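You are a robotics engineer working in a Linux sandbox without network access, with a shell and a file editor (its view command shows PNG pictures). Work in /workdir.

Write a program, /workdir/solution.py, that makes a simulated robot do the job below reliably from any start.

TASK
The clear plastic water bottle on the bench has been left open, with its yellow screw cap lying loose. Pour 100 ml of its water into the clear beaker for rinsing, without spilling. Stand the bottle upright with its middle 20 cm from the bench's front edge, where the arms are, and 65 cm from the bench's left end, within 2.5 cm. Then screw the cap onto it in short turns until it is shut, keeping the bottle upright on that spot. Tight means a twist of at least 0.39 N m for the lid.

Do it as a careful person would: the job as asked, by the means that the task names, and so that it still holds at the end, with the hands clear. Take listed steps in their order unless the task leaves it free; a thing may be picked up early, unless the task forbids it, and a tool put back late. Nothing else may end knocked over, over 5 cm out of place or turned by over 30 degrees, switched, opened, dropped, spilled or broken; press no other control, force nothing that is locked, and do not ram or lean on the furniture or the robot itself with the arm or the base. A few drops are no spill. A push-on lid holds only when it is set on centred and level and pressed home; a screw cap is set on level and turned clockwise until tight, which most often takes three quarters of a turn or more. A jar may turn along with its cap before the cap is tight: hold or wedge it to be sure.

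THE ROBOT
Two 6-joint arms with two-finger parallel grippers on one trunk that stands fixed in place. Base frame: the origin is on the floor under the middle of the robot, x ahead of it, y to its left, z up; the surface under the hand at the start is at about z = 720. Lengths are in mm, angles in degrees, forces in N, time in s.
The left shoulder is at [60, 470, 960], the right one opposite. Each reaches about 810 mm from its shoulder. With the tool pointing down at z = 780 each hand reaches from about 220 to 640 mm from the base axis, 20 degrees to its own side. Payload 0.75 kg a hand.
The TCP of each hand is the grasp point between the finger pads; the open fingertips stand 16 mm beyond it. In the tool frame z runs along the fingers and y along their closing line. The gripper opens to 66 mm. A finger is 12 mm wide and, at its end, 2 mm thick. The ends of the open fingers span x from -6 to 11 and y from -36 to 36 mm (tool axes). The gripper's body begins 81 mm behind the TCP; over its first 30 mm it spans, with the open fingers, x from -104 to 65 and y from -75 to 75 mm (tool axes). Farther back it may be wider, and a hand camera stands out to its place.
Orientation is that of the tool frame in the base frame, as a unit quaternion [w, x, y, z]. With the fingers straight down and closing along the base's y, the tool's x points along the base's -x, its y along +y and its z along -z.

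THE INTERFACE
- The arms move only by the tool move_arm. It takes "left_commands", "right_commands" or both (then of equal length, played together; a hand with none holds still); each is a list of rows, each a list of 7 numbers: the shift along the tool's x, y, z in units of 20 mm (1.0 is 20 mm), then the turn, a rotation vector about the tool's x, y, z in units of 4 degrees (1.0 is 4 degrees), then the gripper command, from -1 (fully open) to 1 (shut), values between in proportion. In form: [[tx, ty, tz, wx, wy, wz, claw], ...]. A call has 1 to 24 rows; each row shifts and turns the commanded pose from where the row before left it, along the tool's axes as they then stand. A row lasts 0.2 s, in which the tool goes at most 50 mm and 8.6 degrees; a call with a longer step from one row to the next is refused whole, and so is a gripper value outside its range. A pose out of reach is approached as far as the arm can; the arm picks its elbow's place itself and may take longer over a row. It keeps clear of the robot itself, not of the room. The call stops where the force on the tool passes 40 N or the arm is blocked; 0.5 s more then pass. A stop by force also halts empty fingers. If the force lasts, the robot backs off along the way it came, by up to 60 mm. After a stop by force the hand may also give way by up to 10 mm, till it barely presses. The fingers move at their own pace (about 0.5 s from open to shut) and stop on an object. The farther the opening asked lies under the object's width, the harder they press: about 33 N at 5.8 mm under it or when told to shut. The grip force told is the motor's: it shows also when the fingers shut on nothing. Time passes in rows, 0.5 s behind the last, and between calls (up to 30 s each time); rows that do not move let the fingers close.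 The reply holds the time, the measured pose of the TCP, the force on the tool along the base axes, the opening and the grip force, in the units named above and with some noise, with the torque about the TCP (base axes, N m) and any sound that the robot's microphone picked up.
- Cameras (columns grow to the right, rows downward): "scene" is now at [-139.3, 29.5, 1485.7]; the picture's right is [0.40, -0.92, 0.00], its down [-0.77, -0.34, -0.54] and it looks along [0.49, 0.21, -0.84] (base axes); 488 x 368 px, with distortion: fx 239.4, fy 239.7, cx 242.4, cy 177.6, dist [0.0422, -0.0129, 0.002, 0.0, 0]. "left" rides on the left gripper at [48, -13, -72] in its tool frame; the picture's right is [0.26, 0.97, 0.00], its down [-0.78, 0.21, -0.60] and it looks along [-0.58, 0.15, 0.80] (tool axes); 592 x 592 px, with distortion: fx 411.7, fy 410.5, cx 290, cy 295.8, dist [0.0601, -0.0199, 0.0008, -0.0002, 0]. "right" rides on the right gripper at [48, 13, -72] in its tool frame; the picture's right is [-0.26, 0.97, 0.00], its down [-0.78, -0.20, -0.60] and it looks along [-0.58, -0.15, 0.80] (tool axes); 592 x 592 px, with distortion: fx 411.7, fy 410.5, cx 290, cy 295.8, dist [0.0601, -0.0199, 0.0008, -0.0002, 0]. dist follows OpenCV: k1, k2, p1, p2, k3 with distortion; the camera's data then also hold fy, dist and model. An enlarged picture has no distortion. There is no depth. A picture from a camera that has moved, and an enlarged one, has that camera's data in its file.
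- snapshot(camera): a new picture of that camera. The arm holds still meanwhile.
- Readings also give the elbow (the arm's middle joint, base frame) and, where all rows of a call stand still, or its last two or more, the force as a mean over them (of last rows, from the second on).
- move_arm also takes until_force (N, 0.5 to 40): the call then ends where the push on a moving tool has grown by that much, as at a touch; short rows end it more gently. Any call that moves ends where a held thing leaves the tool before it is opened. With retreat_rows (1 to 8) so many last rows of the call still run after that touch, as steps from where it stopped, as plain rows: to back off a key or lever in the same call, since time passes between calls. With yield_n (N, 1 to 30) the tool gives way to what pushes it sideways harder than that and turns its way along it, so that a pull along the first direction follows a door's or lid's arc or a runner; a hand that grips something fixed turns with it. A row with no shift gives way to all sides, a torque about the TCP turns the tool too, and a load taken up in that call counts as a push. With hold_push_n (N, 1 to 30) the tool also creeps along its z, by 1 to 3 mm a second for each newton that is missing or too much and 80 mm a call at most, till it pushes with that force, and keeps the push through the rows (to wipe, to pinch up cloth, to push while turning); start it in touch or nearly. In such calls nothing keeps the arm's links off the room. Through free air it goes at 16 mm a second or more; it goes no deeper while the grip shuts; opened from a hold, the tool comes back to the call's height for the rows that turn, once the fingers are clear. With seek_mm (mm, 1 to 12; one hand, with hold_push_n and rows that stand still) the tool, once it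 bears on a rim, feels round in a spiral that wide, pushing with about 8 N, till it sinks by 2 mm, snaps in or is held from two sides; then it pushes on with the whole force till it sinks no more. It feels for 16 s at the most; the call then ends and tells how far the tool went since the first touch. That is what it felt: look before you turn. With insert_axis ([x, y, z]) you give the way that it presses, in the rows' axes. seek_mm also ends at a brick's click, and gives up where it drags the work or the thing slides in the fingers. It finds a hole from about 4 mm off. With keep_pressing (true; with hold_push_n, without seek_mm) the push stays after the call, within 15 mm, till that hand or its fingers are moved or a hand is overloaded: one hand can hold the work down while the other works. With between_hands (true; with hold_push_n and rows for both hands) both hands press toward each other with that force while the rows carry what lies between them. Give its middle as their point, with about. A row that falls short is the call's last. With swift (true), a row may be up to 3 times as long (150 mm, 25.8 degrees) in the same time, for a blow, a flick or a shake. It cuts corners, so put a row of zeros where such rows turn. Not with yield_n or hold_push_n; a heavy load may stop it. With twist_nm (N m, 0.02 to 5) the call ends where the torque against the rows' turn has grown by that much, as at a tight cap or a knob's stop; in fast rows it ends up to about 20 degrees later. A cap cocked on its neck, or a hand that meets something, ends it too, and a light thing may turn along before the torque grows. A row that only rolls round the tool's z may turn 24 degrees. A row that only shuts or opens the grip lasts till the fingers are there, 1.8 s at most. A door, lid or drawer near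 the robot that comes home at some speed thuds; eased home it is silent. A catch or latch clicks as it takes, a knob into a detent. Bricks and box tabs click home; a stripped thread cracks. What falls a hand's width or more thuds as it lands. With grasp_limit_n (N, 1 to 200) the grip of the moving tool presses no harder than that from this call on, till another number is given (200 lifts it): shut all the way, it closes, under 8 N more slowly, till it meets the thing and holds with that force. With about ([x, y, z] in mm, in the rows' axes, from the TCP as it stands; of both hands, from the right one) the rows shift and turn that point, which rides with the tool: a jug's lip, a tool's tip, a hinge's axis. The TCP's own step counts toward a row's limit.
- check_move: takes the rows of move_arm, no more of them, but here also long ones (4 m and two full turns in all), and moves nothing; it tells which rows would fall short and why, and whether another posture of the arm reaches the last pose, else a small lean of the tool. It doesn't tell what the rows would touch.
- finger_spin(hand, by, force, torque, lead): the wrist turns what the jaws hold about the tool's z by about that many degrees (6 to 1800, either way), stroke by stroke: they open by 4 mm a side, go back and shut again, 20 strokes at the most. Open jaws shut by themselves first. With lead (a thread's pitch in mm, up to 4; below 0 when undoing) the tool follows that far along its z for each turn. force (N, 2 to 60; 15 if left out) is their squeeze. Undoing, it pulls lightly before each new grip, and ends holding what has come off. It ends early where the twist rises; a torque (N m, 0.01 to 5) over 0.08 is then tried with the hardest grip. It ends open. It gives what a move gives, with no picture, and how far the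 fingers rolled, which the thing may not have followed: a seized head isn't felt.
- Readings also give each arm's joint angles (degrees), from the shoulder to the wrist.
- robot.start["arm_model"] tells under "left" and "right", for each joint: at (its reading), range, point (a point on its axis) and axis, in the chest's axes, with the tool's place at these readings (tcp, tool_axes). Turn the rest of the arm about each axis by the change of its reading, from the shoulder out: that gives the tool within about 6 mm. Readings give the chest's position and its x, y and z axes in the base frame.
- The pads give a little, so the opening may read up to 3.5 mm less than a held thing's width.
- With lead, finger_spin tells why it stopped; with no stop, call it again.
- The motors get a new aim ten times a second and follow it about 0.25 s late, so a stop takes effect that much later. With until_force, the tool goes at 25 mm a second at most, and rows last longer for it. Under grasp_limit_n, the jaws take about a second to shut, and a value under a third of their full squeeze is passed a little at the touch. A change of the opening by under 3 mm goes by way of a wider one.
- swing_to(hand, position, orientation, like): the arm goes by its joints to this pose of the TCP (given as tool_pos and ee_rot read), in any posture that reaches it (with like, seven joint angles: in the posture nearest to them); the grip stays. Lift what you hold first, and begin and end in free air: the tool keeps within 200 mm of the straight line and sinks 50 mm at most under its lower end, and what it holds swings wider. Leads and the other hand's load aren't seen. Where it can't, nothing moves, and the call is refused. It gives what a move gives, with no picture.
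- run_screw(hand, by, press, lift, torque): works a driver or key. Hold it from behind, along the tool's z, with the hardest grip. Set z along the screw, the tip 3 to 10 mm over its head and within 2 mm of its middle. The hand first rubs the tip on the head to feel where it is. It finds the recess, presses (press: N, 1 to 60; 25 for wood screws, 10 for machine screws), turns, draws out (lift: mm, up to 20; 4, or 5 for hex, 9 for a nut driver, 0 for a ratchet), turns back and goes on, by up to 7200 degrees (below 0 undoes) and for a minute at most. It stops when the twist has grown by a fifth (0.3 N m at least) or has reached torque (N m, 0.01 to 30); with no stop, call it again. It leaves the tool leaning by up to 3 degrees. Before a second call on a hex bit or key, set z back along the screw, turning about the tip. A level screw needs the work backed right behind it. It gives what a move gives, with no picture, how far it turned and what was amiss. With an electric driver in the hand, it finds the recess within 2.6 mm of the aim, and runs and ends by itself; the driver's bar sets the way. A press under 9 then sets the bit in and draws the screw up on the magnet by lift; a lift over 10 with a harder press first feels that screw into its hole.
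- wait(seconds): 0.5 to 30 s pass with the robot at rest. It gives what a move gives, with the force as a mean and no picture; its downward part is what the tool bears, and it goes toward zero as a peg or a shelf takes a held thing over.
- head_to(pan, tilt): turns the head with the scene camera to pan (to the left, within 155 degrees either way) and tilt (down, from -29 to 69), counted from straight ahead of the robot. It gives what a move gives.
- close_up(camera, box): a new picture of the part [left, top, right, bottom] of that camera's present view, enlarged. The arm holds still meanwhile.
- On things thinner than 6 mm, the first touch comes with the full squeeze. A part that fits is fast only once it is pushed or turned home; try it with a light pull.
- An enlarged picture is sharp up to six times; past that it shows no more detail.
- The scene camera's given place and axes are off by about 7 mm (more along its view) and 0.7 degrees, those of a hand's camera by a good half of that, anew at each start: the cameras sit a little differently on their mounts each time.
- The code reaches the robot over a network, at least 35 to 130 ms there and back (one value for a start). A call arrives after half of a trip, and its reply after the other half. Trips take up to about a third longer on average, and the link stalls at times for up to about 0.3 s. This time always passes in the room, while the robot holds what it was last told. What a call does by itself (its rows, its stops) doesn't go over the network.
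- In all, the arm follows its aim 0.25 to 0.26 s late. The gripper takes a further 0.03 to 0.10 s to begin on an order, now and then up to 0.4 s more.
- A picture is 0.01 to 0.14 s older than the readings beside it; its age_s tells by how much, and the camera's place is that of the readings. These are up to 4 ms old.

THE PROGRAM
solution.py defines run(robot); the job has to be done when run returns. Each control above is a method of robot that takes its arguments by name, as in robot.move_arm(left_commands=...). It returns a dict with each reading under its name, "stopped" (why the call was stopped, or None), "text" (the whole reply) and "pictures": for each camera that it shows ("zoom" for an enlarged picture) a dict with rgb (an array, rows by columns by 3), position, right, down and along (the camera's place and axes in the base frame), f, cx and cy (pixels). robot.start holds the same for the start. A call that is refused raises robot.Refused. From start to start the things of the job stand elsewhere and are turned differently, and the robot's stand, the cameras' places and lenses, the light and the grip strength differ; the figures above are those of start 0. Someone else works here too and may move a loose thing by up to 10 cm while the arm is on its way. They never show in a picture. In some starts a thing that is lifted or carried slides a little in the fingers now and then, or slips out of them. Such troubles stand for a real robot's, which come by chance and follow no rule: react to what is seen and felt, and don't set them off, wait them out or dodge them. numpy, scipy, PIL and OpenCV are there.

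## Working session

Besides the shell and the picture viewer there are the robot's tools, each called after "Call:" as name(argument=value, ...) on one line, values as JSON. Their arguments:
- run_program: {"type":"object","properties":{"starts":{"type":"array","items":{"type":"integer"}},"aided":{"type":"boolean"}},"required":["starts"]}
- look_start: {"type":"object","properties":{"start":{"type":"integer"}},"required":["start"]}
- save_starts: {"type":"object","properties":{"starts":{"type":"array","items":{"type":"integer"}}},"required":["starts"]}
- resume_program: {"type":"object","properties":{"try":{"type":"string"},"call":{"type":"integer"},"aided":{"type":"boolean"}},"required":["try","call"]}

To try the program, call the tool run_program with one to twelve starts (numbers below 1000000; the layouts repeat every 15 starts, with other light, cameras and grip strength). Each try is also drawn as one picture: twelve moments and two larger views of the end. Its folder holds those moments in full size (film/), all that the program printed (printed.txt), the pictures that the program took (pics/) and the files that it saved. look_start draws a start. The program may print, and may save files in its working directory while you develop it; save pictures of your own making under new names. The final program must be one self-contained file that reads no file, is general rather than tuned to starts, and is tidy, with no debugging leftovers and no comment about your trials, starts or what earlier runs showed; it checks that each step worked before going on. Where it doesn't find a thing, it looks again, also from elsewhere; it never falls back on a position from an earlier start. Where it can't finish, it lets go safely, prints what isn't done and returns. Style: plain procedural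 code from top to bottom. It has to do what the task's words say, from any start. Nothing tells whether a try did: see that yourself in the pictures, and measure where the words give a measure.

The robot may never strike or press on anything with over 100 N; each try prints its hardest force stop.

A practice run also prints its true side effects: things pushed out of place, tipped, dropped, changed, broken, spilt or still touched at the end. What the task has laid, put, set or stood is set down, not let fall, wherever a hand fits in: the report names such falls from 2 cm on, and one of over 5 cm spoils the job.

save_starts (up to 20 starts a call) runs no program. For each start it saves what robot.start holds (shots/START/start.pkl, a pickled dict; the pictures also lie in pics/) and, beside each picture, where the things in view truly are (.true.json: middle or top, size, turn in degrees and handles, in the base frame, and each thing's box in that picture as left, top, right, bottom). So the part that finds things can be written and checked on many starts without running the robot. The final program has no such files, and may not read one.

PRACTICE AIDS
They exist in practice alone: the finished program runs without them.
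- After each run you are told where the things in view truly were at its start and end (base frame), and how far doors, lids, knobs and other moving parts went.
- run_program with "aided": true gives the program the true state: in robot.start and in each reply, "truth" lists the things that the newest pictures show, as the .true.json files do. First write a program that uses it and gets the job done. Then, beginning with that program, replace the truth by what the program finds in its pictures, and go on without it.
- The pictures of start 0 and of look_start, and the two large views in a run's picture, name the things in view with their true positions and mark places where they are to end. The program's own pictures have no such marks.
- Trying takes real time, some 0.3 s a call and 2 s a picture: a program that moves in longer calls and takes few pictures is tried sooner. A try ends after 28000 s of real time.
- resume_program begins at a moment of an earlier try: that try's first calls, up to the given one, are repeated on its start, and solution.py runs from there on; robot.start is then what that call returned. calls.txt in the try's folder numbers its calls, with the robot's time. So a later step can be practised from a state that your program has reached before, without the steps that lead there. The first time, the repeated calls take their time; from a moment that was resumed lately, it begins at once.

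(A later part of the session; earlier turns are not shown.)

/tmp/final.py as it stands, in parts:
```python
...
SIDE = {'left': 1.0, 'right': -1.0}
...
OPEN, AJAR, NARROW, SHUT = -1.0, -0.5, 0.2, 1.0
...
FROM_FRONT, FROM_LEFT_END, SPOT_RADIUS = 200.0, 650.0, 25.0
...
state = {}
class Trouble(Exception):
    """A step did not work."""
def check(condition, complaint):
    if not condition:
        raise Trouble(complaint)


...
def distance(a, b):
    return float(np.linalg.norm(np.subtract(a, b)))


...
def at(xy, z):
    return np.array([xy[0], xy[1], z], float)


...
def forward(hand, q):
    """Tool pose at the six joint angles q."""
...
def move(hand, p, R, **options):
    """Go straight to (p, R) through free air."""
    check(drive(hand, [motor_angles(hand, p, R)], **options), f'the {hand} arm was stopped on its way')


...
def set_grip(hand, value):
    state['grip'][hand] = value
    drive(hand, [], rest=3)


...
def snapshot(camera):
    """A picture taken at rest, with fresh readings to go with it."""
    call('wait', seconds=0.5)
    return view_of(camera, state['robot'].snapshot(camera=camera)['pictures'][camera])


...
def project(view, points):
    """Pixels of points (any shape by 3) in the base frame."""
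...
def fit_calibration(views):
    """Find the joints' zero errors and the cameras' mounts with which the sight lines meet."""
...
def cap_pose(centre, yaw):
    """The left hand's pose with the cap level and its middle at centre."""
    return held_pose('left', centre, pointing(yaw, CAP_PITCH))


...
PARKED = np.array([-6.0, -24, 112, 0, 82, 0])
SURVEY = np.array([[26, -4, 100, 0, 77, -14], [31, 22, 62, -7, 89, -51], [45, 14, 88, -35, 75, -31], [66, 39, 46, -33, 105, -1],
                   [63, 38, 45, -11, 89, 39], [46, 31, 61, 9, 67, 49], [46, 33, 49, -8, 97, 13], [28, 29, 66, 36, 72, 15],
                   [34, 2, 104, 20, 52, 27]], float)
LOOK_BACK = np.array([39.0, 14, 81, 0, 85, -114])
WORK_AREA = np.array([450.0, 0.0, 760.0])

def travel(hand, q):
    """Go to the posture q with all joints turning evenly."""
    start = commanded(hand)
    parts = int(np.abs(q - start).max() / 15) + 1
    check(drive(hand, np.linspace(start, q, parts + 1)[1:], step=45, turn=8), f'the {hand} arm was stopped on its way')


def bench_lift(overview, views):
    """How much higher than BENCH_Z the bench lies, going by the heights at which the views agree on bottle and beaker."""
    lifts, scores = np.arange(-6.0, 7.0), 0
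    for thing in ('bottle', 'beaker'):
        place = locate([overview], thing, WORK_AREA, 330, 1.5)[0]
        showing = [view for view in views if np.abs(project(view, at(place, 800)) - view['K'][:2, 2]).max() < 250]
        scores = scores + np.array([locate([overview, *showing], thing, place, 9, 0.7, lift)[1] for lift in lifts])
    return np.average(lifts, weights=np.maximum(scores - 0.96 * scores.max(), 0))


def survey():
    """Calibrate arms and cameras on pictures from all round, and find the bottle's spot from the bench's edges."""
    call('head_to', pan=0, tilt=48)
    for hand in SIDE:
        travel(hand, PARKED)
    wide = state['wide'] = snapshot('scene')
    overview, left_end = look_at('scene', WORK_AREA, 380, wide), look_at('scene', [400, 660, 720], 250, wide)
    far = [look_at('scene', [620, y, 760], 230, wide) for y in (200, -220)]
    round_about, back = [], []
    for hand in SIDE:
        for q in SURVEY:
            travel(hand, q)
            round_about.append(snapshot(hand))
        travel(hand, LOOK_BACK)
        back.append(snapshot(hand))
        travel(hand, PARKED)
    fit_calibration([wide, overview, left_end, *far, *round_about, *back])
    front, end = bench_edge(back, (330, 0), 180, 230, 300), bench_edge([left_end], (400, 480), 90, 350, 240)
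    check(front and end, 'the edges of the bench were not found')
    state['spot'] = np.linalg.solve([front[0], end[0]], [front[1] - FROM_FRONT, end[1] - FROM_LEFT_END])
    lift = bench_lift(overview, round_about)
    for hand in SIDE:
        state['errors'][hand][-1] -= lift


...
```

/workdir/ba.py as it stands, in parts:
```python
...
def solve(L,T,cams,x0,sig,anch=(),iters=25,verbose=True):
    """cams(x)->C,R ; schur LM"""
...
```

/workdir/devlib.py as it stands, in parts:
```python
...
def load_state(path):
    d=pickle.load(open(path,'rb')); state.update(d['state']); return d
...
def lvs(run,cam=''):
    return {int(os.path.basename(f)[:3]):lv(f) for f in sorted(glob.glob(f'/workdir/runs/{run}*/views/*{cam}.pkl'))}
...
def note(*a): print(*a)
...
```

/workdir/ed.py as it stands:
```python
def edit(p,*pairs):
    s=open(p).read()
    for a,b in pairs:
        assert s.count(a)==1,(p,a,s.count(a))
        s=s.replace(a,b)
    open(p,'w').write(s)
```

View /tmp/a.png

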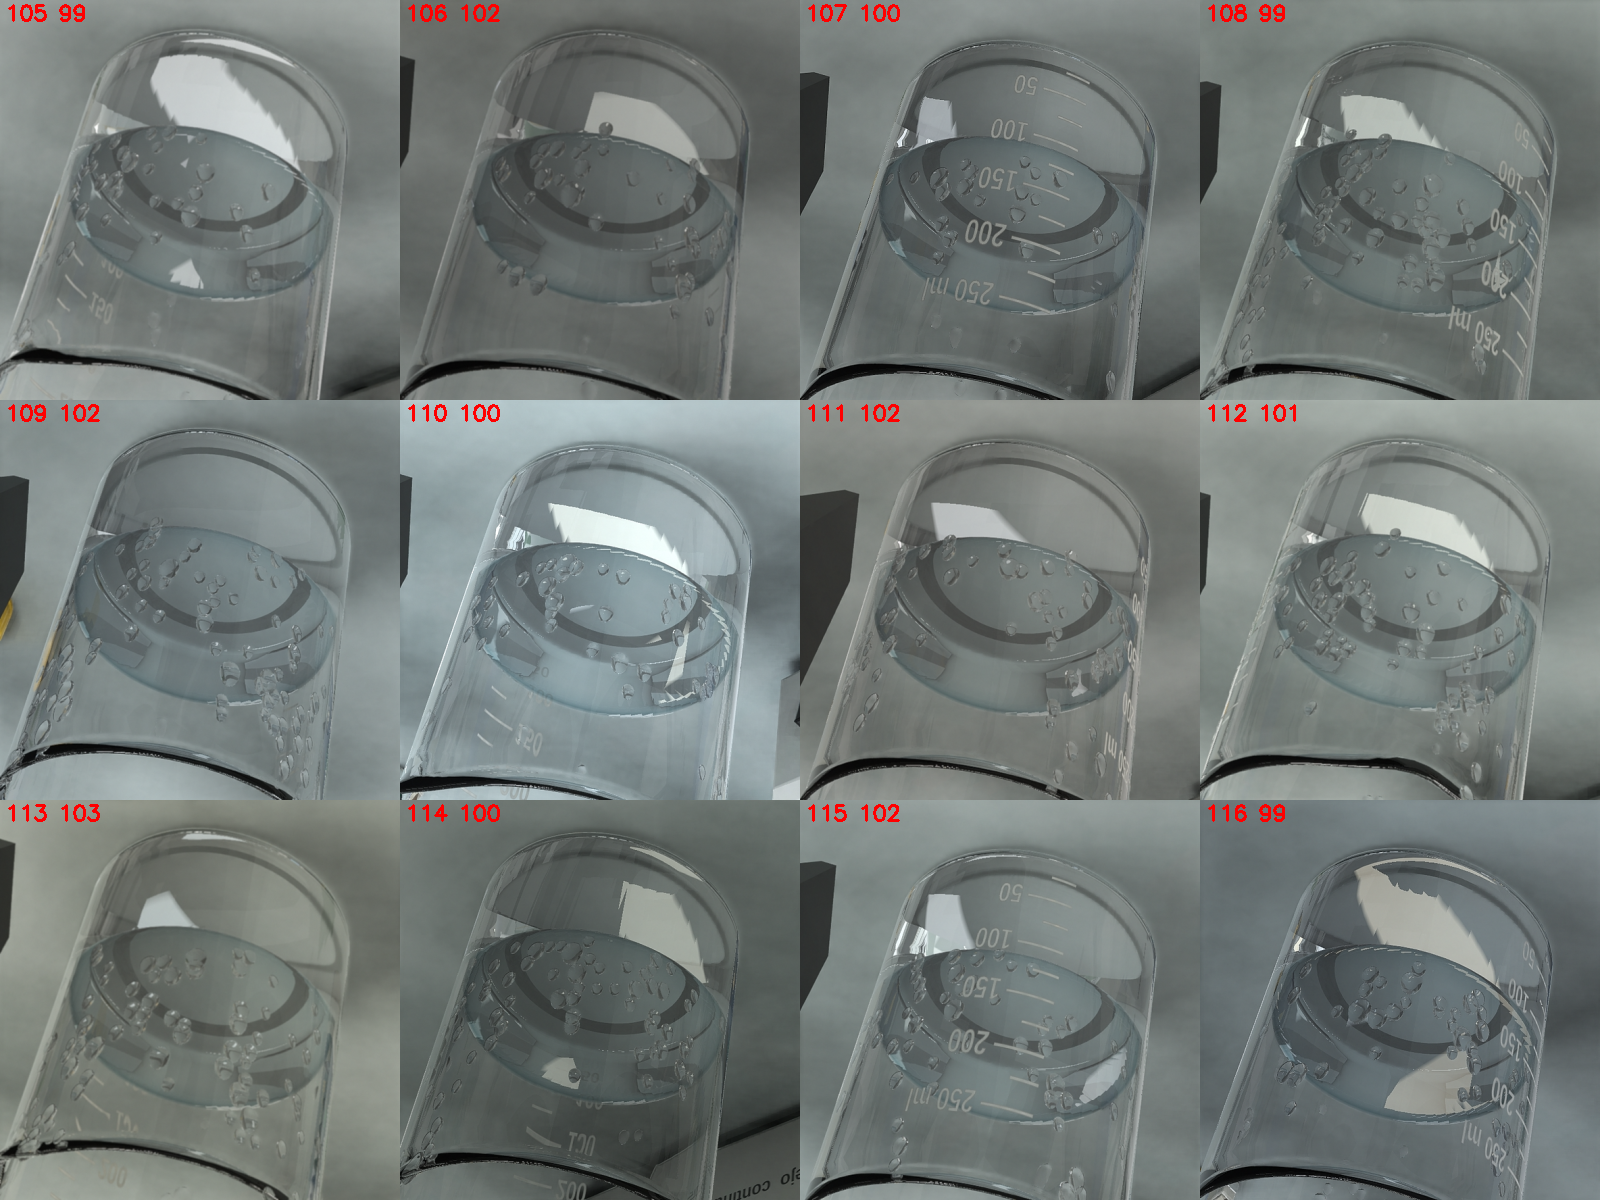

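```bash
cd /workdir && for s in 114 108 115; do echo == $s; grep -E "follow|bottle in hand|stand |SOUND|TROUBLE| dip " runs/029_start$s/notes.txt | cut -c1-120 | head -22; done; echo; grep -h TROUBLE runs/02[0-9]*/notes.txt | cut -c8- | sort | uniq -c | sort -rn | head -30
```

```text
== 114
 163.8 bottle in hand [-95.4   -0.85 -14.4 ] [-0.99 -0.   -0.17] 58.30 32.50
 169.5 follow [79.86  0.09 18.72] 6.10 0.74 30.80
 173.3 stand 1.00 55
 175.4 follow [8.46 0.05 0.54] 1.74 0.68 25.90
 182.4 follow [ 0.47  0.   -0.56] -0.45 0.69 25.90
 229.3 bottle in hand [-96.25  -1.11 -12.74] [-0.99  0.   -0.17] 58.80 32.60
 231.2 follow [-2.48  0.    0.01] -1.04 1.44 58.80
 236.6 follow [ 1.57  0.   -5.07] -2.91 1.37 58.30
 261.8 bottle in hand [-94.18  -1.29 -15.46] [-0.98 -0.   -0.18] 58.40 31.30
 267.7 follow [-3.94  0.    1.53] -1.04 1.35 58.40
 278.6 follow [-0.59  0.   -1.19] -0.62 1.25 58.40
 299.1 follow [ 4.37  0.   -4.35] -2.92 1.28 58.40
 314.4 dip 2.70 67.70 71.31 0.00 [0.36 1.72 2.27]
 315.9 follow [ 0.21  0.   -0.08] 0.10 1.26 58.40
 325.4 dip 2.70 70.40 74.02 0.00 [0.33 2.48 3.5 ]
 326.9 follow [ 0.24  0.   -0.24] 0.00 1.27 58.40
 336.2 dip 2.70 73.10 76.57 0.00 [0.91 1.95 3.78]
 337.7 follow [-1.3   0.    0.68] -0.40 1.30 58.40
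 347.0 dip 2.70 75.80 79.03 0.00 [1.32 3.29 4.68]
 348.5 follow [0.03 0.   0.06] 0.12 1.32 58.40
 358.0 dip 2.70 78.50 81.78 0.00 [1.04 4.23 4.98]
 359.4 follow [ 4.77  0.   -5.5 ] -3.34 1.31 58.70
== 108
 156.9 bottle in hand [-93.17   0.39 -14.73] [-0.99  0.   -0.17] 58.40 32.00
 162.7 follow [42.74 -0.04 14.37] -2.90 1.62 56.10
 165.7 stand 1.00 70
 167.6 follow [0.25 0.   0.1 ] -0.74 1.65 56.10
 172.8 follow [ 0.02  0.   -0.13] 0.71 1.66 56.10
 220.4 bottle in hand [-94.84   0.87 -14.31] [-0.99  0.01 -0.17] 58.60 32.80
 226.7 follow [19.66  0.   -2.43] -3.22 1.46 57.90
 239.3 follow [-0.63  0.    0.29] -0.20 1.63 57.90
 255.6 follow [ 0.65  0.   -3.28] -1.35 1.54 57.30
 265.1 dip 2.70 70.70 75.08 0.00 [-2.16 -1.08  0.74]
 266.6 follow [-2.93  0.    2.13] -0.92 1.54 57.30
 276.1 dip 2.70 73.40 77.12 0.00 [-0.65  2.25  2.53]
 277.7 follow [-0.35  0.    0.15] -0.20 1.56 57.30
 287.2 dip 2.70 76.10 80.13 0.00 [-0.79  2.19  2.73]
 288.8 follow [ 0.87  0.   -0.01] 0.62 1.50 57.30
 298.3 dip 2.70 78.80 82.74 0.00 [-0.33  2.07  3.71]
 299.9 follow [ 0.75  0.   -0.76] 0.11 1.49 57.30
 309.4 dip 2.70 81.50 85.38 0.00 [-0.58  0.51  3.75]
 310.9 follow [ 1.64  0.   -1.58] 0.31 1.46 57.30
 320.3 dip 2.70 84.20 87.66 0.00 [-1.42 -1.55  3.85]
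 321.8 follow [-1.76  0.    1.27] -0.62 1.45 57.30
 331.3 dip 2.70 86.90 90.26 4.67 [-1.    0.55  4.76]
== 115
 157.8 bottle in hand [-91.41   0.81 -15.64] [-0.98  0.01 -0.18] 59.20 31.90
 163.5 follow [27.8   0.    1.66] -4.27 1.68 59.10
 165.3 stand 1.00 65
 167.3 follow [0.02 0.   0.26] -0.09 1.68 59.10
 173.4 follow [ 0.02  0.   -0.47] -0.09 1.70 59.10
 216.3 bottle in hand [-92.37   1.23 -16.15] [-0.98  0.01 -0.18] 58.50 31.60
 221.9 follow [ 0.55  0.   -1.76] -0.92 1.39 58.50
 234.7 follow [-0.15  0.   -0.48] -0.30 1.37 58.50
 250.6 follow [0.44 0.   0.09] 0.21 1.30 58.50
 259.9 dip 2.70 70.70 75.51 0.00 [1.27 1.05 2.35]
 261.4 follow [-0.21  0.   -0.19] -0.11 1.32 58.50
 270.8 dip 2.70 73.40 78.21 0.00 [1.47 0.93 3.72]
 272.3 follow [0.   0.   0.24] 0.00 1.36 58.50
 281.7 dip 2.70 76.10 80.70 0.00 [1.56 1.11 3.53]
 283.2 follow [ 0.1   0.   -0.72] -0.30 1.32 58.50
 292.5 dip 2.70 78.80 83.33 0.00 [1.01 0.63 3.95]
 294.0 follow [-0.1  0.   0.5] 0.31 1.30 58.50
 303.3 dip 2.70 81.50 85.82 0.00 [1.29 1.48 4.36]
 304.8 follow [ 0.03 -0.   -1.4 ] -0.80 1.29 58.50
 314.1 dip 2.70 84.20 88.23 0.00 [-0.5   0.58  4.34]
 315.6 follow [ 0.03  0.   -0.28] -0.10 1.24 58.50
 324.9 dip 2.70 86.90 90.88 21.03 [-0.75  0.72  4.73]

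     24 TROUBLE the neck does not show
      6 TROUBLE the cap did not go onto the neck
      4 TROUBLE the seated cap is no longer where it was
      4 TROUBLE the beaker is in the way of the bottle
      3 TROUBLE the left arm was stopped on its way
      3 TROUBLE the beaker is no longer where it was
      2 TROUBLE the bottle has slid far in the hand
      1 TROUBLE the cap is out of reach
      1 TROUBLE the cap does not show clearly
      1 TROUBLE the bottle slipped out of the hand
      1 TROUBLE the bottle is no longer where it was
```

```bash
cd /workdir && grep -l "bottle slipped out\|bottle is no longer" runs/0[12]*/notes.txt; for f in $(grep -l "bottle slipped out\|bottle is no longer" runs/02*/notes.txt); do echo $f; grep -B6 -A8 "bottle slipped out\|bottle is no longer" $f | cut -c1-150; done; grep -h "SOUND" runs/0[12]*/notes.txt | cut -c8-100 | sort | uniq -c | sort -rn | head
```

```text
runs/019_start28/notes.txt
runs/019_start31/notes.txt
runs/024_start56/notes.txt
runs/026_start56/notes.txt
runs/024_start56/notes.txt
 136.5 confirm bottle [-0.3  0. ] 0.76
 143.4 standing [-0.25 -5.97 -2.62] 2.06
 148.1 standing [ 0.53  1.03 -2.28] 2.11
 157.5 standing [3.12 5.47 2.75] 1.28
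 157.5 bottle in hand [-96.78  -0.16 -11.83] [-0.98  0.   -0.17] 59.20 32.20
  T gripped 157.5 bottle 361,-57,827 t1 y10; beaker 586,-31,767 t0 y166; lid 390,100,726 t0 y-90;
 162.7 TROUBLE the bottle slipped out of the hand
  T trouble 162.7 bottle 359,-53,924 t2 y3; beaker 586,-31,767 t0 y166; lid 390,100,726 t0 y-90;
 167.8 SOUND heard: thud
 178.6 find beaker [591.  -23.5] 0.78
 178.6 find bottle [363.  -49.5] 0.78
 178.6 side grip 1.00 75 10
 181.1 watch 1.00 145
 189.5 confirm bottle [-1.5  0.9] 0.73
 192.1 confirm bottle [-0.3  0.3] 0.76
runs/026_start56/notes.txt
 168.9 follow [31.76 -0.14  6.88] -4.48 1.48 59.30
 171.5 stand 1.00 75
 173.7 follow [0.   0.   0.12] 0.00 1.52 59.30
 180.5 follow [ 0.    0.   -0.13] 0.00 1.54 59.30
  T down 192.0 bottle 357,-62,828 t4 y8; beaker 586,-31,767 t0 y166; lid 390,100,726 t0 y-90;
 203.7 standing [ -8.31 -22.12  -2.59] 2.08
 203.7 TROUBLE the bottle is no longer where it was
  T trouble 203.7 bottle 352,-78,826 t0 y28; beaker 586,-31,767 t0 y166; lid 390,100,726 t0 y-90;
 213.3 find beaker [591.  -23.5] 0.81
 213.3 find bottle [357.5 -73. ] 0.80
 213.3 side grip 1.00 75 10
 215.4 watch 1.00 145
 223.8 confirm bottle [-0.6  1.8] 0.77
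 226.2 confirm bottle [0. 0.] 0.75
 228.7 confirm bottle [-0.3  0. ] 0.79
      3 SOUND heard: thud
```

```bash
cd /workdir && for r in 024 025 026 027 028; do python3 summ.py $r 2>/dev/null | grep -E "^==|cap z" | sed -e 's/survey.*//' -e 's/.*| bottle/ bottle/' | paste - - | cut -c1-170; done
```

```text
== 024_start32 	 bottle slides  | cap z 13.4 13.7 13.6
== 024_start35 	 bottle slides  | cap z 12.4 11.7 11.8
== 024_start47 	 bottle slides  | cap z 13.2 13.0 16.9
== 024_start49 	 bottle slides 26 6 4 5 7 5 5 | cap z 11.6 11.5 13.3 13.3 13.4 13.1 13.7 13.7 13.8
== 024_start53 	 bottle slides  | cap z 11.8 11.7 11.6
== 024_start55 	 bottle slides  | cap z 13.4 13.1 12.5
== 024_start56 	 bottle slides 8 | cap z 12.2 12.1 11.6
== 024_start58 	 bottle slides 7 | cap z 13.1 13.0 12.7 13.4 13.6 13.3
== 025_start56 find beaker [591.  -23.5] 0.78 end t  342.6	 bottle slides  | cap z 
== 026_start49 	 bottle slides 11 5 5 6 | cap z 12.7 16.5 13.6 13.7 13.3 16.8 13.1 14.7
== 026_start56 	 bottle slides 32 4 12 6 6 | cap z 15.7 15.2 13.4 19.9
== 026_start58 	 bottle slides 7 7 8 7 | cap z 12.8 12.7 12.3 12.2 13.7 13.6 12.5 12.3 12.4 12.6 15.1
== 026_start62 	 bottle slides -4 4 | cap z 14.8 14.5 14.9 14.6 15.0 14.7 14.4 14.3
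== 026_start63 	 bottle slides  | cap z 12.3 12.3 12.5 12.6 12.5 15.3 12.8 12.7
== 026_start67 	 bottle slides -4 | cap z 13.8 13.4 14.2 13.9 13.5 13.3 14.6 14.5
== 026_start69 	 bottle slides -4 | cap z 11.2 11.4 10.4 15.4 11.3 18.2
== 026_start74 	 bottle slides  | cap z 12.1 12.1 12.3 12.2 12.0
== 027_start49 	 bottle slides 5 | cap z 14.0 13.6 13.8 13.8 14.0
== 027_start56 	 bottle slides 33 -4 9 | cap z 15.0 14.1 14.6 14.5 14.3
== 027_start69 	 bottle slides 23 5 | cap z 11.6 12.1 11.8 12.0 11.9
== 028_start75 	 bottle slides  | cap z 12.9 11.9 12.0 12.1 12.1
== 028_start76 	 bottle slides 9 5 9 29 6 -4 5 8 | cap z 12.5 12.4 12.5 12.4 12.4
== 028_start77 	 bottle slides 6 | cap z 17.9 17.9 18.0 17.9 18.0
== 028_start78 	 bottle slides  | cap z 12.7 12.3 12.6 12.5 12.6
== 028_start80 	 bottle slides 4 6 | cap z 12.6 13.1 13.2 12.9 13.1
== 028_start81 	 bottle slides  | cap z 12.6 12.1 12.4 12.3 12.2
== 028_start82 	 bottle slides  | cap z 15.3 14.6 14.6 14.3 14.4
== 028_start83 	 bottle slides  | cap z 15.2 15.1 15.1 15.2 15.1
== 028_start85 	 bottle slides  | cap z 14.2 13.8 14.0 13.8 13.8
== 028_start86 	 bottle slides  | cap z 13.8 13.5 13.6 13.5 13.5
== 028_start87 	 bottle slides  | cap z 13.3 13.0 13.1 13.2 12.9
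== 028_start88 	 bottle slides  | cap z 11.1 11.2 11.2 11.3 11.1
```

```bash
cd /workdir && cat > t71.py <<'EOF'
from devlib import *
d=load_state(glob.glob('runs/029_start113/survey.pkl')[0])
V=lvs('029_start113','left'); v=V[min(V)]
p0,R0=v['tools']['left']; Rc=R0.T@v['R']; pc=R0.T@(v['p']-p0)
for q in (PARKED,[-35,-24,112,0,82,0],[-30,-20,112,0,85,0],LOOK_BACK,LOOK_BACK+[-8,0,0,0,0,8], LOOK_BACK+[10,0,0,0,0,-10]):
    p,R=forward('left',np.array(q,float)); w=dict(v,p=p+R@pc,R=R@Rc)
    print(q,p,R[:,2],'cam',w['p'])
    print('  end',project(w,[[x,y,720] for y in (610,710) for x in (280,520)]).round().tolist())
    print('  front',project(w,[[x,y,720] for x in (150,250) for y in (-150,150)]).round().tolist())
EOF
python3 t71.py
```

```text
[ -6. -24. 112.   0.  82.   0.] [ 325.43  497.9  1071.99] [ 0.17  0.02 -0.98] cam [ 266.74  479.85 1141.98]
  end [[464.0, -40.0], [332.0, 205.0], [566.0, 14.0], [405.0, 231.0]]
  front [[-227.0, -218.0], [-227.0, -218.0], [-227.0, -218.0], [-206.0, -271.0]]
[-35, -24, 112, 0, 82, 0] [ 278.63  623.08 1071.99] [ 0.14  0.1  -0.98] cam [ 236.04  578.85 1141.98]
  end [[296.0, -50.0], [123.0, 140.0], [366.0, 61.0], [196.0, 203.0]]
  front [[-227.0, -218.0], [-227.0, -218.0], [-227.0, -218.0], [-227.0, -218.0]]
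[-30, -20, 112, 0, 85, 0] [ 288.31  601.81 1052.28] [ 0.05  0.03 -1.  ] cam [ 249.81  565.95 1129.09]
  end [[307.0, 32.0], [150.0, 215.0], [381.0, 121.0], [222.0, 267.0]]
  front [[-227.0, -218.0], [-227.0, -218.0], [-227.0, -218.0], [-227.0, -218.0]]
[  39.   14.   81.    0.   85. -114.] [ 393.56  199.89 1010.74] [-0.  0. -1.] cam [ 430.24  231.83 1090.13]
  end [[-238.0, -216.0], [-227.0, -218.0], [-227.0, -218.0], [-227.0, -218.0]]
  front [[360.0, 404.0], [175.0, 287.0], [418.0, 367.0], [230.0, 226.0]]
[  31.   14.   81.    0.   85. -106.] [ 427.91  248.94 1010.74] [-0.  0. -1.] cam [ 454.36  289.76 1090.13]
  end [[-227.0, -218.0], [-111.0, -331.0], [-227.0, -218.0], [-227.0, -218.0]]
  front [[274.0, 435.0], [125.0, 300.0], [333.0, 412.0], [195.0, 259.0]]
[  49.   14.   81.    0.   85. -124.] [ 341.59  146.07 1010.74] [-0.  0. -1.] cam [ 386.98  163.54 1090.13]
  end [[-336.0, -118.0], [-227.0, -218.0], [-301.0, -179.0], [-227.0, -218.0]]
  front [[459.0, 336.0], [217.0, 257.0], [516.0, 271.0], [247.0, 170.0]]
```

```bash
cd /workdir && python3 - <<'EOF'
from ed import edit
edit('parts/p5_survey.py',
 ("LOOK_BACK = np.array([39.0, 14, 81, 0, 85, -114])\n",
  "LOOK_BACK = np.array([[39.0, 14, 81, 0, 85, -114], [49, 14, 81, 0, 85, -124]])\nLOOK_LEFT = np.array([-30.0, -10, 103, 0, 92, 0])\n"),
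 ("def bench_lift(overview, views):",
  '''def pictures_from(hand, postures):
    """Pictures of the hand's camera from these postures; the arm ends parked."""
    views = []
    for q in postures:
        travel(hand, q)
        views.append(snapshot(hand))
    travel(hand, PARKED)
    return views


def find_spot(back, left_end):
    """The bottle's spot, from the bench's front edge and left end; an edge that does not show is looked at from elsewhere."""
    to_front, to_end = ((330, 0), 180, 230, 300), ((400, 480), 90, 350, 240)
    front = bench_edge(back, *to_front) or bench_edge([pictures_from(hand, LOOK_BACK[1:])[0] for hand in SIDE], *to_front)
    end = bench_edge([left_end], *to_end) or bench_edge(pictures_from('left', [LOOK_LEFT]), *to_end)
    check(front and end, 'the edges of the bench were not found')
    return np.linalg.solve([front[0], end[0]], [front[1] - FROM_FRONT, end[1] - FROM_LEFT_END])


def bench_lift(overview, views):'''),
 ("""    round_about, back = [], []
    for hand in SIDE:
        for q in SURVEY:
            travel(hand, q)
            round_about.append(snapshot(hand))
        travel(hand, LOOK_BACK)
        back.append(snapshot(hand))
        travel(hand, PARKED)
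    fit_calibration([wide, overview, left_end, *far, *round_about, *back])
    front, end = bench_edge(back, (330, 0), 180, 230, 300), bench_edge([left_end], (400, 480), 90, 350, 240)
    check(front and end, 'the edges of the bench were not found')
    state['spot'] = np.linalg.solve([front[0], end[0]], [front[1] - FROM_FRONT, end[1] - FROM_LEFT_END])
""", """    left, right = (pictures_from(hand, [*SURVEY, LOOK_BACK[0]]) for hand in SIDE)
    round_about, back = left[:-1] + right[:-1], [left[-1], right[-1]]
    fit_calibration([wide, overview, left_end, *far, *round_about, *back])
    state['spot'] = find_spot(back, left_end)
"""))
EOF
cat > inject.py <<'EOF'


LAYOUTS = {0: (360, -56), 1: (541, -96), 2: (374, -198), 3: (376, -47), 4: (559, -48), 5: (299, 16), 6: (469, -29), 7: (400, -70), 8: (612, -98), 9: (495, -102), 10: (418, -8)}
PLAN = {0: 'edges bottle cap drop leave', 1: 'edges loosen lowdrop', 2: 'edges nopour', 6: 'edges notight', 4: 'edges noseat', 8: 'edges blind release'}
once = set()
def want(tag):
    if 'layout' not in state: return False
    if tag in PLAN.get(state['layout'], '').split() and tag not in once:
        once.add(tag); note('INJECT', tag); return True
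    return False
def always(tag):
    return tag in PLAN.get(state.get('layout'), '').split()
_bench_edge = bench_edge; edge_calls = []
def bench_edge(*a):
    r = _bench_edge(*a); edge_calls.append(r); note('edge', r)
    return None if len(edge_calls) in (1, 3) else r
_locate = locate
def locate(views, thing, *a):
    p, s = _locate(views, thing, *a)
    if always('blind') and views[0]['camera'] == 'scene' and len(views) == 1 and 'spot' in state: s = 0.0
    return p, s
_find = find
def find(thing):
    p = _find(thing)
    if 'layout' not in state:
        b = _find('bottle'); state['layout'] = min(LAYOUTS, key=lambda k: distance(LAYOUTS[k], b)); note('LAYOUT', state['layout'])
    if thing == 'bottle' and want('bottle'): return p + [0, -80]
    if thing == 'cap' and want('cap'): return p + [0, 70]
    if thing == 'shut bottle' and want('leave'): return p + [0, 20]
    return p
_follow_cap = follow_cap
def follow_cap(view):
    _follow_cap(view)
    if want('drop') or (always('lowdrop') and 'lowdrop' not in once and not move('left', *cap_pose(at(state['cap from'][0], 760), state['cap from'][1])) and want('lowdrop')):
        set_grip('left', AJAR); set_grip('left', SHUT)
_tighten = tighten
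def tighten():
    global LEAST_TURN
    LEAST_TURN = 400 if want('loosen') else 120
    _tighten()
_wind_up = wind_up
def wind_up(c):
    check(not always('notight'), 'injected')
    return _wind_up(c)
_gauge = gauge
def gauge(*a):
    _gauge(*a)
    check(not (always('nopour') and state['ml'] > 10), 'injected')
_lower_cap = lower_cap
def lower_cap(*a):
    check(not always('noseat'), 'injected')
    _lower_cap(*a)
_grip_seated_cap = grip_seated_cap
def grip_seated_cap(yaw):
    c = _grip_seated_cap(yaw)
    if state['turned'] > 60 and want('release'): raise Trouble('injected')
    return c
EOF
python3 final.py /tmp/final.py; ./mk.sh inject.py
```

```text
1338 lines, longest 150
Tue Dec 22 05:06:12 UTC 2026
```

Call:
run_program(starts=[0,1,2,6,4,8], aided=true)

```text
start 0: the program ran to its end; ended at 888 s after 679 calls; force stops 0; side effects: none; picture: runs/030_start0/film.png
truly, at the start (base frame, mm): deionised water bottle middle [360.0, -56.0, 826.0], turned -82.0 degrees; lab beaker middle [441.0, 45.0, 767.0], turned -8.0 degrees; bench top top [510.0, -320.0, 720.0], turned -90.0 degrees; lid middle [290.0, 100.0, 726.0], turned -90.0 degrees; creased connector part middle [509.0, -190.0, 736.0], turned -105.0 degrees; lot card middle [490.0, -300.0, 721.0], turned -95.0 degrees; tester switch middle [557.0, 0.0, 746.0], turned to -12.0 degrees (shut -12.0, open 12.0); sponge middle [470.0, 230.0, 735.0]; test button middle [600.0, 18.0, 776.0], slid to -0.0 (shut 0.0, open 3.0); connector part middle [504.0, -385.0, 736.0], turned -98.0 degrees; tester socket contacts middle [598.0, 100.0, 773.0], slid to -0.0 (shut 0.0, open 2.0)
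truly, at the end (base frame, mm): deionised water bottle middle [352.0, 9.0, 826.0], turned -89.0 degrees; lab beaker middle [441.0, 45.0, 767.0], turned -8.0 degrees; bench top top [510.0, -320.0, 720.0], turned -90.0 degrees; lid middle [352.0, 9.0, 930.0], turned 59.0 degrees; lot card middle [490.0, -300.0, 721.0], turned -95.0 degrees; creased connector part middle [509.0, -190.0, 736.0], turned -105.0 degrees; connector part middle [504.0, -385.0, 736.0], turned -98.0 degrees; ioniser fan middle [570.0, 548.0, 835.0], turned to -0.0 degrees (shut 0.0, open 360.0); connector part middle [519.0, -456.0, 736.0], turned -70.0 degrees; part tray middle [650.0, -300.0, 724.0], turned -90.0 degrees; connector part middle [673.0, -277.0, 739.0], turned -93.0 degrees; connector part middle [673.0, -230.0, 739.0], turned -87.0 degrees; connector part middle [673.0, -324.0, 739.0], turned -82.0 degrees; bench ioniser middle [570.0, 547.0, 812.0], turned -90.0 degrees; connector part middle [673.0, -371.0, 739.0], turned -96.0 degrees; tester switch middle [557.0, 0.0, 746.0], turned to -12.0 degrees (shut -12.0, open 12.0)
truly, parts that move: tester switch turns from -12 (shut) to 12 (open) degrees: -12 at the start, -12 to -12 on the way, -12 at the end; test button slides from 0 (shut) to 3 (open) mm: -0 at the start, -0 to -0 on the way, -0 at the end; tester socket contacts slides from 0 (shut) to 2 (open) mm: -0 at the start, -0 to -0 on the way, -0 at the end; ioniser fan turns from 0 (shut) to 360 (open) degrees: -0 at the start, -0 to -0 on the way, -0 at the end; flux remover spray trigger turns from 0 (shut) to 20 (open) degrees: -0 at the start, -0 to -0 on the way, -0 at the end; ioniser switch turns from -12 (shut) to 12 (open) degrees: -12 at the start, -12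 to -12 on the way, -12 at the end; parts scale tare button slides from 0 (shut) to 2 (open) mm: -0 at the start, -0 to -0 on the way, -0 at the end; board two forty-three socket contacts slides from 0 (shut) to 2 (open) mm: -0 at the start, -0 to -0 on the way, -0 at the end
pour: the bottle is no longer where it was
stand_and_cap: the lying cap is no longer where it was
stand_and_cap: the cap slipped out of the hand
Poured 101 ml; the bottle stands shut on its spot.

start 1: the program ran to its end; ended at 952 s after 769 calls; force stops 0; side effects: none; picture: runs/030_start1/film.png
truly, at the start (base frame, mm): deionised water bottle middle [541.0, -96.0, 826.0], turned 149.0 degrees; lab beaker middle [474.0, 165.0, 767.0], turned 125.0 degrees; bench top top [610.0, -270.0, 720.0], turned -90.0 degrees; lid middle [390.0, 150.0, 726.0], turned -90.0 degrees; connector part middle [624.0, -736.0, 761.0], turned -94.0 degrees; board two forty-two socket contacts middle [648.0, -693.0, 749.0], slid to -0.0 (shut 0.0, open 2.0); tweezers middle [582.0, -889.0, 724.0], turned -90.0 degrees; tweezer leaf middle [577.0, -882.0, 724.0], turned to -0.0 degrees (shut 0.0, open 4.0); circuit board middle [662.0, -694.0, 749.0], turned -94.0 degrees; number two pallet middle [660.0, -720.0, 741.0], turned -94.0 degrees; number two pallet clamp middle [680.0, -740.0, 760.0], turned to -0.0 degrees (shut 0.0, open 105.0)
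truly, at the end (base frame, mm): deionised water bottle middle [447.0, 59.0, 826.0], turned 158.0 degrees; lab beaker middle [474.0, 165.0, 767.0], turned 125.0 degrees; bench top top [610.0, -270.0, 720.0], turned -90.0 degrees; lid middle [447.0, 59.0, 933.0], turned -42.0 degrees; lot card middle [590.0, -250.0, 721.0], turned -95.0 degrees; connector part middle [604.0, -335.0, 736.0], turned -98.0 degrees; creased connector part middle [609.0, -140.0, 736.0], turned -105.0 degrees; connector part middle [619.0, -405.0, 736.0], turned -70.0 degrees; part tray middle [750.0, -250.0, 724.0], turned -90.0 degrees; ioniser fan middle [670.0, 599.0, 835.0], turned to -0.0 degrees (shut 0.0, open 360.0); circuit board middle [630.0, -510.0, 723.0], turned -82.0 degrees; connector part middle [773.0, -274.0, 739.0], turned -82.0 degrees; connector part middle [773.0, -226.0, 739.0], turned -93.0 degrees
truly, parts that move: board two forty-two socket contacts slides from 0 (shut) to 2 (open) mm: -0 at the start, -0 to -0 on the way, -0 at the end; tweezer leaf turns from 0 (shut) to 4 (open) degrees: -0 at the start, -0 to -0 on the way, -0 at the end; number two pallet clamp turns from 0 (shut) to 105 (open) degrees: -0 at the start, -0 to -0 on the way, -0 at the end; ioniser fan turns from 0 (shut) to 360 (open) degrees: -0 at the start, -0 to -0 on the way, -0 at the end; ioniser switch turns from -12 (shut) to 12 (open) degrees: -12 at the start, -12 to -12 on the way, -12 at the end; tester socket contacts slides from 0 (shut) to 2 (open) mm: -0 at the start, -0 to -0 on the way, -0 at the end; test button slides from 0 (shut) to 3 (open) mm: -0 at the start, -0 to -0 on the way, -0 at the end; tester switch turns from -12 (shut) to 12 (open) degrees: -12 at the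 start, -12 to -12 on the way, -12 at the end
stand_and_cap: the cap slipped out of the hand
tighten: the cap was cocked
tighten: the bottle is no longer where it was
tighten: the bottle is no longer where it was
tighten: the bottle is no longer where it was
Not done: screw the cap tight; leave the bottle on its spot

start 2: the program ran to its end; ended at 562 s after 359 calls; force stops 0; side effects: none; picture: runs/030_start2/film.png
truly, at the start (base frame, mm): deionised water bottle middle [374.0, -198.0, 826.0], turned 66.0 degrees; lab beaker middle [514.0, 34.0, 767.0], turned -152.0 degrees; bench top top [560.0, -370.0, 720.0], turned -90.0 degrees; lid middle [340.0, 50.0, 726.0], turned -90.0 degrees; sponge middle [520.0, 180.0, 735.0]; tester socket contacts middle [648.0, 50.0, 773.0], slid to -0.0 (shut 0.0, open 2.0); tester switch middle [607.0, -50.0, 746.0], turned to -12.0 degrees (shut -12.0, open 12.0); creased connector part middle [559.0, -240.0, 736.0], turned -105.0 degrees; test button middle [650.0, -32.0, 776.0], slid to -0.0 (shut 0.0, open 3.0); lot card middle [540.0, -350.0, 721.0], turned -95.0 degrees; continuity tester middle [670.0, 10.0, 748.0], turned -90.0 degrees
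truly, at the end (base frame, mm): deionised water bottle middle [376.0, -197.0, 826.0], turned 64.0 degrees; lab beaker middle [514.0, 34.0, 767.0], turned -152.0 degrees; bench top top [560.0, -370.0, 720.0], turned -90.0 degrees; creased connector part middle [559.0, -240.0, 736.0], turned -105.0 degrees; lot card middle [540.0, -350.0, 721.0], turned -95.0 degrees; ioniser fan middle [620.0, 499.0, 835.0], turned to -0.0 degrees (shut 0.0, open 360.0); tester switch middle [607.0, -50.0, 746.0], turned to -12.0 degrees (shut -12.0, open 12.0); test button middle [650.0, -32.0, 776.0], slid to -0.0 (shut 0.0, open 3.0); bench ioniser middle [620.0, 497.0, 812.0], turned -90.0 degrees; part tray middle [700.0, -350.0, 724.0], turned -90.0 degrees; connector part middle [723.0, -280.0, 739.0], turned -87.0 degrees; connector part middle [723.0, -326.0, 739.0], turned -93.0 degrees; lid middle [340.0, 50.0, 726.0], turned -90.0 degrees; connector part middle [723.0, -374.0, 739.0], turned -82.0 degrees
truly, parts that move: tester socket contacts slides from 0 (shut) to 2 (open) mm: -0 at the start, -0 to -0 on the way, -0 at the end; tester switch turns from -12 (shut) to 12 (open) degrees: -12 at the start, -12 to -12 on the way, -12 at the end; test button slides from 0 (shut) to 3 (open) mm: -0 at the start, -0 to -0 on the way, -0 at the end; ioniser fan turns from 0 (shut) to 360 (open) degrees: -0 at the start, -0 to -0 on the way, -0 at the end; ioniser switch turns from -12 (shut) to 12 (open) degrees: -12 at the start, -12 to -12 on the way, -12 at the end; board two forty-three socket contacts slides from 0 (shut) to 2 (open) mm: -0 at the start, -0 to -0 on the way, -0 at the end; parts scale tare button slides from 0 (shut) to 2 (open) mm: -0 at the start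, -0 to -0 on the way, -0 at the end; flux remover spray trigger turns from 0 (shut) to 20 (open) degrees: -0 at the start, -0 to -0 on the way, -0 at the end
pour: injected
pour: injected
pour: injected
pour: injected
Not done: pour the water; stand the bottle on its spot and set the cap on; screw the cap tight; leave the bottle on its spot

start 6: the program ran to its end; ended at 882 s after 741 calls; force stops 0; side effects: none; picture: runs/030_start6/film.png
truly, at the start (base frame, mm): deionised water bottle middle [469.0, -29.0, 826.0], turned -178.0 degrees; lab beaker middle [496.0, 74.0, 767.0], turned 146.0 degrees; bench top top [560.0, -270.0, 720.0], turned -90.0 degrees; lid middle [340.0, 150.0, 726.0], turned -90.0 degrees; sponge middle [520.0, 280.0, 735.0]; tester socket contacts middle [648.0, 150.0, 773.0], slid to -0.0 (shut 0.0, open 2.0); tester switch middle [607.0, 50.0, 746.0], turned to -12.0 degrees (shut -12.0, open 12.0); test button middle [650.0, 68.0, 776.0], slid to -0.0 (shut 0.0, open 3.0)
truly, at the end (base frame, mm): deionised water bottle middle [399.0, 67.0, 826.0], turned -177.0 degrees; lab beaker middle [496.0, 74.0, 767.0], turned 146.0 degrees; bench top top [560.0, -270.0, 720.0], turned -90.0 degrees; lot card middle [540.0, -250.0, 721.0], turned -95.0 degrees; connector part middle [554.0, -335.0, 736.0], turned -98.0 degrees; lid middle [399.0, 67.0, 930.0], turned 72.0 degrees; creased connector part middle [559.0, -140.0, 736.0], turned -105.0 degrees; ioniser fan middle [620.0, 598.0, 835.0], turned to -0.0 degrees (shut 0.0, open 360.0); part tray middle [700.0, -250.0, 724.0], turned -90.0 degrees; connector part middle [723.0, -274.0, 739.0], turned -82.0 degrees; connector part middle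 [723.0, -227.0, 739.0], turned -93.0 degrees; circuit board middle [580.0, -510.0, 723.0], turned -82.0 degrees; connector part middle [723.0, -180.0, 739.0], turned -87.0 degrees; bench ioniser middle [620.0, 597.0, 812.0], turned -90.0 degrees; tester switch middle [607.0, 50.0, 746.0], turned to -12.0 degrees (shut -12.0, open 12.0); sponge middle [520.0, 280.0, 735.0]
truly, parts that move: tester socket contacts slides from 0 (shut) to 2 (open) mm: -0 at the start, -0 to -0 on the way, -0 at the end; tester switch turns from -12 (shut) to 12 (open) degrees: -12 at the start, -12 to -12 on the way, -12 at the end; test button slides from 0 (shut) to 3 (open) mm: -0 at the start, -0 to -0 on the way, -0 at the end; ioniser fan turns from 0 (shut) to 360 (open) degrees: -0 at the start, -0 to -0 on the way, -0 at the end; ioniser switch turns from -12 (shut) to 12 (open) degrees: -12 at the start, -12 to -12 on the way, -12 at the end; flux remover spray trigger turns from 0 (shut) to 20 (open) degrees: -0 at the start, -0 to -0 on the way, -0 at the end; board two forty-three socket contacts slides from 0 (shut) to 2 (open) mm: -0 at the start, -0 to -0 on the way, -0 at the end; parts scale tare button slides from 0 (shut) to 2 (open) mm: -0 at the start, -0 to -0 on the way, -0 at the end
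pour: swing_to was refused: it found no way there; nothing moved
tighten: injected
tighten: injected
tighten: injected
tighten: injected
Not done: screw the cap tight; leave the bottle on its spot

start 4: the program ran to its end; ended at 951 s after 759 calls; force stops 0; side effects: none; picture: runs/030_start4/film.png
truly, at the start (base frame, mm): deionised water bottle middle [559.0, -48.0, 826.0], turned 95.0 degrees; lab beaker middle [371.0, 182.0, 767.0], turned 106.0 degrees; bench top top [560.0, -320.0, 720.0], turned -90.0 degrees; lid middle [340.0, 100.0, 726.0], turned -90.0 degrees; sponge middle [520.0, 230.0, 735.0]; creased connector part middle [559.0, -190.0, 736.0], turned -105.0 degrees; tester socket contacts middle [648.0, 100.0, 773.0], slid to -0.0 (shut 0.0, open 2.0); lot card middle [540.0, -300.0, 721.0], turned -95.0 degrees; test button middle [650.0, 18.0, 776.0], slid to -0.0 (shut 0.0, open 3.0); continuity tester middle [670.0, 60.0, 748.0], turned -90.0 degrees
truly, at the end (base frame, mm): deionised water bottle middle [405.0, 11.0, 826.0], turned 110.0 degrees; lab beaker middle [371.0, 182.0, 767.0], turned 106.0 degrees; bench top top [560.0, -320.0, 720.0], turned -90.0 degrees; lot card middle [540.0, -300.0, 721.0], turned -95.0 degrees; creased connector part middle [559.0, -190.0, 736.0], turned -105.0 degrees; connector part middle [554.0, -385.0, 736.0], turned -98.0 degrees; ioniser fan middle [620.0, 549.0, 835.0], turned to -0.0 degrees (shut 0.0, open 360.0); part tray middle [700.0, -300.0, 724.0], turned -90.0 degrees; bench ioniser middle [620.0, 547.0, 812.0], turned -90.0 degrees; tester switch middle [607.0, 0.0, 746.0], turned to -12.0 degrees (shut -12.0, open 12.0); connector part middle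 [723.0, -276.0, 739.0], turned -93.0 degrees; connector part middle [723.0, -230.0, 739.0], turned -87.0 degrees; test button middle [650.0, 18.0, 776.0], slid to -0.0 (shut 0.0, open 3.0)
truly, parts that move: tester socket contacts slides from 0 (shut) to 2 (open) mm: -0 at the start, -0 to -0 on the way, -0 at the end; test button slides from 0 (shut) to 3 (open) mm: -0 at the start, -0 to -0 on the way, -0 at the end; ioniser fan turns from 0 (shut) to 360 (open) degrees: -0 at the start, -0 to -0 on the way, -0 at the end; ioniser switch turns from -12 (shut) to 12 (open) degrees: -12 at the start, -12 to -12 on the way, -12 at the end; flux remover spray trigger turns from 0 (shut) to 20 (open) degrees: -0 at the start, -0 to -0 on the way, -0 at the end; tester switch turns from -12 (shut) to 12 (open) degrees: -12 at the start, -12 to -12 on the way, -12 at the end; parts scale tare button slides from 0 (shut) to 2 (open) mm: -0 at the start, -0 to -0 on the way, -0 at the end; board two forty-three socket contacts slides from 0 (shut) to 2 (open) mm: -0 at the start, -0 to -0 on the way, -0 at the end
stand_and_cap: injected
stand_and_cap: injected
stand_and_cap: injected
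stand_and_cap: injected
Not done: stand the bottle on its spot and set the cap on; screw the cap tight; leave the bottle on its spot

start 8: the program ran to its end; ended at 740 s after 595 calls; force stops 0; side effects: none; picture: runs/030_start8/film.png
truly, at the start (base frame, mm): deionised water bottle middle [612.0, -98.0, 826.0], turned 11.0 degrees; lab beaker middle [477.0, 108.0, 767.0], turned 6.0 degrees; bench top top [610.0, -320.0, 720.0], turned -90.0 degrees; lid middle [390.0, 100.0, 726.0], turned -90.0 degrees; sponge middle [570.0, 230.0, 735.0]; connector part middle [624.0, -786.0, 761.0], turned -94.0 degrees; board two forty-two socket contacts middle [648.0, -743.0, 749.0], slid to -0.0 (shut 0.0, open 2.0); circuit board middle [662.0, -744.0, 749.0], turned -94.0 degrees; tweezers middle [582.0, -939.0, 724.0], turned -90.0 degrees; tweezer leaf middle [577.0, -932.0, 724.0], turned to -0.0 degrees (shut 0.0, open 4.0)
truly, at the end (base frame, mm): deionised water bottle middle [450.0, 10.0, 826.0], turned 27.0 degrees; lab beaker middle [477.0, 108.0, 767.0], turned 6.0 degrees; bench top top [610.0, -320.0, 720.0], turned -90.0 degrees; lid middle [450.0, 10.0, 932.0], turned 171.0 degrees; lot card middle [590.0, -300.0, 721.0], turned -95.0 degrees; creased connector part middle [609.0, -190.0, 736.0], turned -105.0 degrees; connector part middle [604.0, -385.0, 736.0], turned -98.0 degrees; connector part middle [619.0, -455.0, 736.0], turned -70.0 degrees; ioniser fan middle [670.0, 549.0, 835.0], turned to -0.0 degrees (shut 0.0, open 360.0); tester switch middle [657.0, 0.0, 746.0], turned to -12.0 degrees (shut -12.0, open 12.0); part tray middle [750.0, -300.0, 724.0], turned -90.0 degrees; bench ioniser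 middle [670.0, 547.0, 812.0], turned -90.0 degrees; connector part middle [773.0, -276.0, 739.0], turned -93.0 degrees; connector part middle [773.0, -230.0, 739.0], turned -87.0 degrees
truly, parts that move: board two forty-two socket contacts slides from 0 (shut) to 2 (open) mm: -0 at the start, -0 to -0 on the way, -0 at the end; tweezer leaf turns from 0 (shut) to 4 (open) degrees: -0 at the start, -0 to -0 on the way, -0 at the end; ioniser fan turns from 0 (shut) to 360 (open) degrees: -0 at the start, -0 to -0 on the way, -0 at the end; ioniser switch turns from -12 (shut) to 12 (open) degrees: -12 at the start, -12 to -12 on the way, -12 at the end; tester socket contacts slides from 0 (shut) to 2 (open) mm: -0 at the start, -0 to -0 on the way, -0 at the end; test button slides from 0 (shut) to 3 (open) mm: -0 at the start, -0 to -0 on the way, -0 at the end; tester switch turns from -12 (shut) to 12 (open) degrees: -12 at the start, -12 to -12 on the way, -12 at the end; parts scale tare button slides from 0 (shut) to 2 (open) mm: -0 at the start, -0 to -0 on the way, -0 at the end
tighten: injected
tighten: the bottle is no longer where it was
tighten: the bottle is no longer where it was
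tighten: the bottle is no longer where it was
Not done: screw the cap tight; leave the bottle on its spot
```

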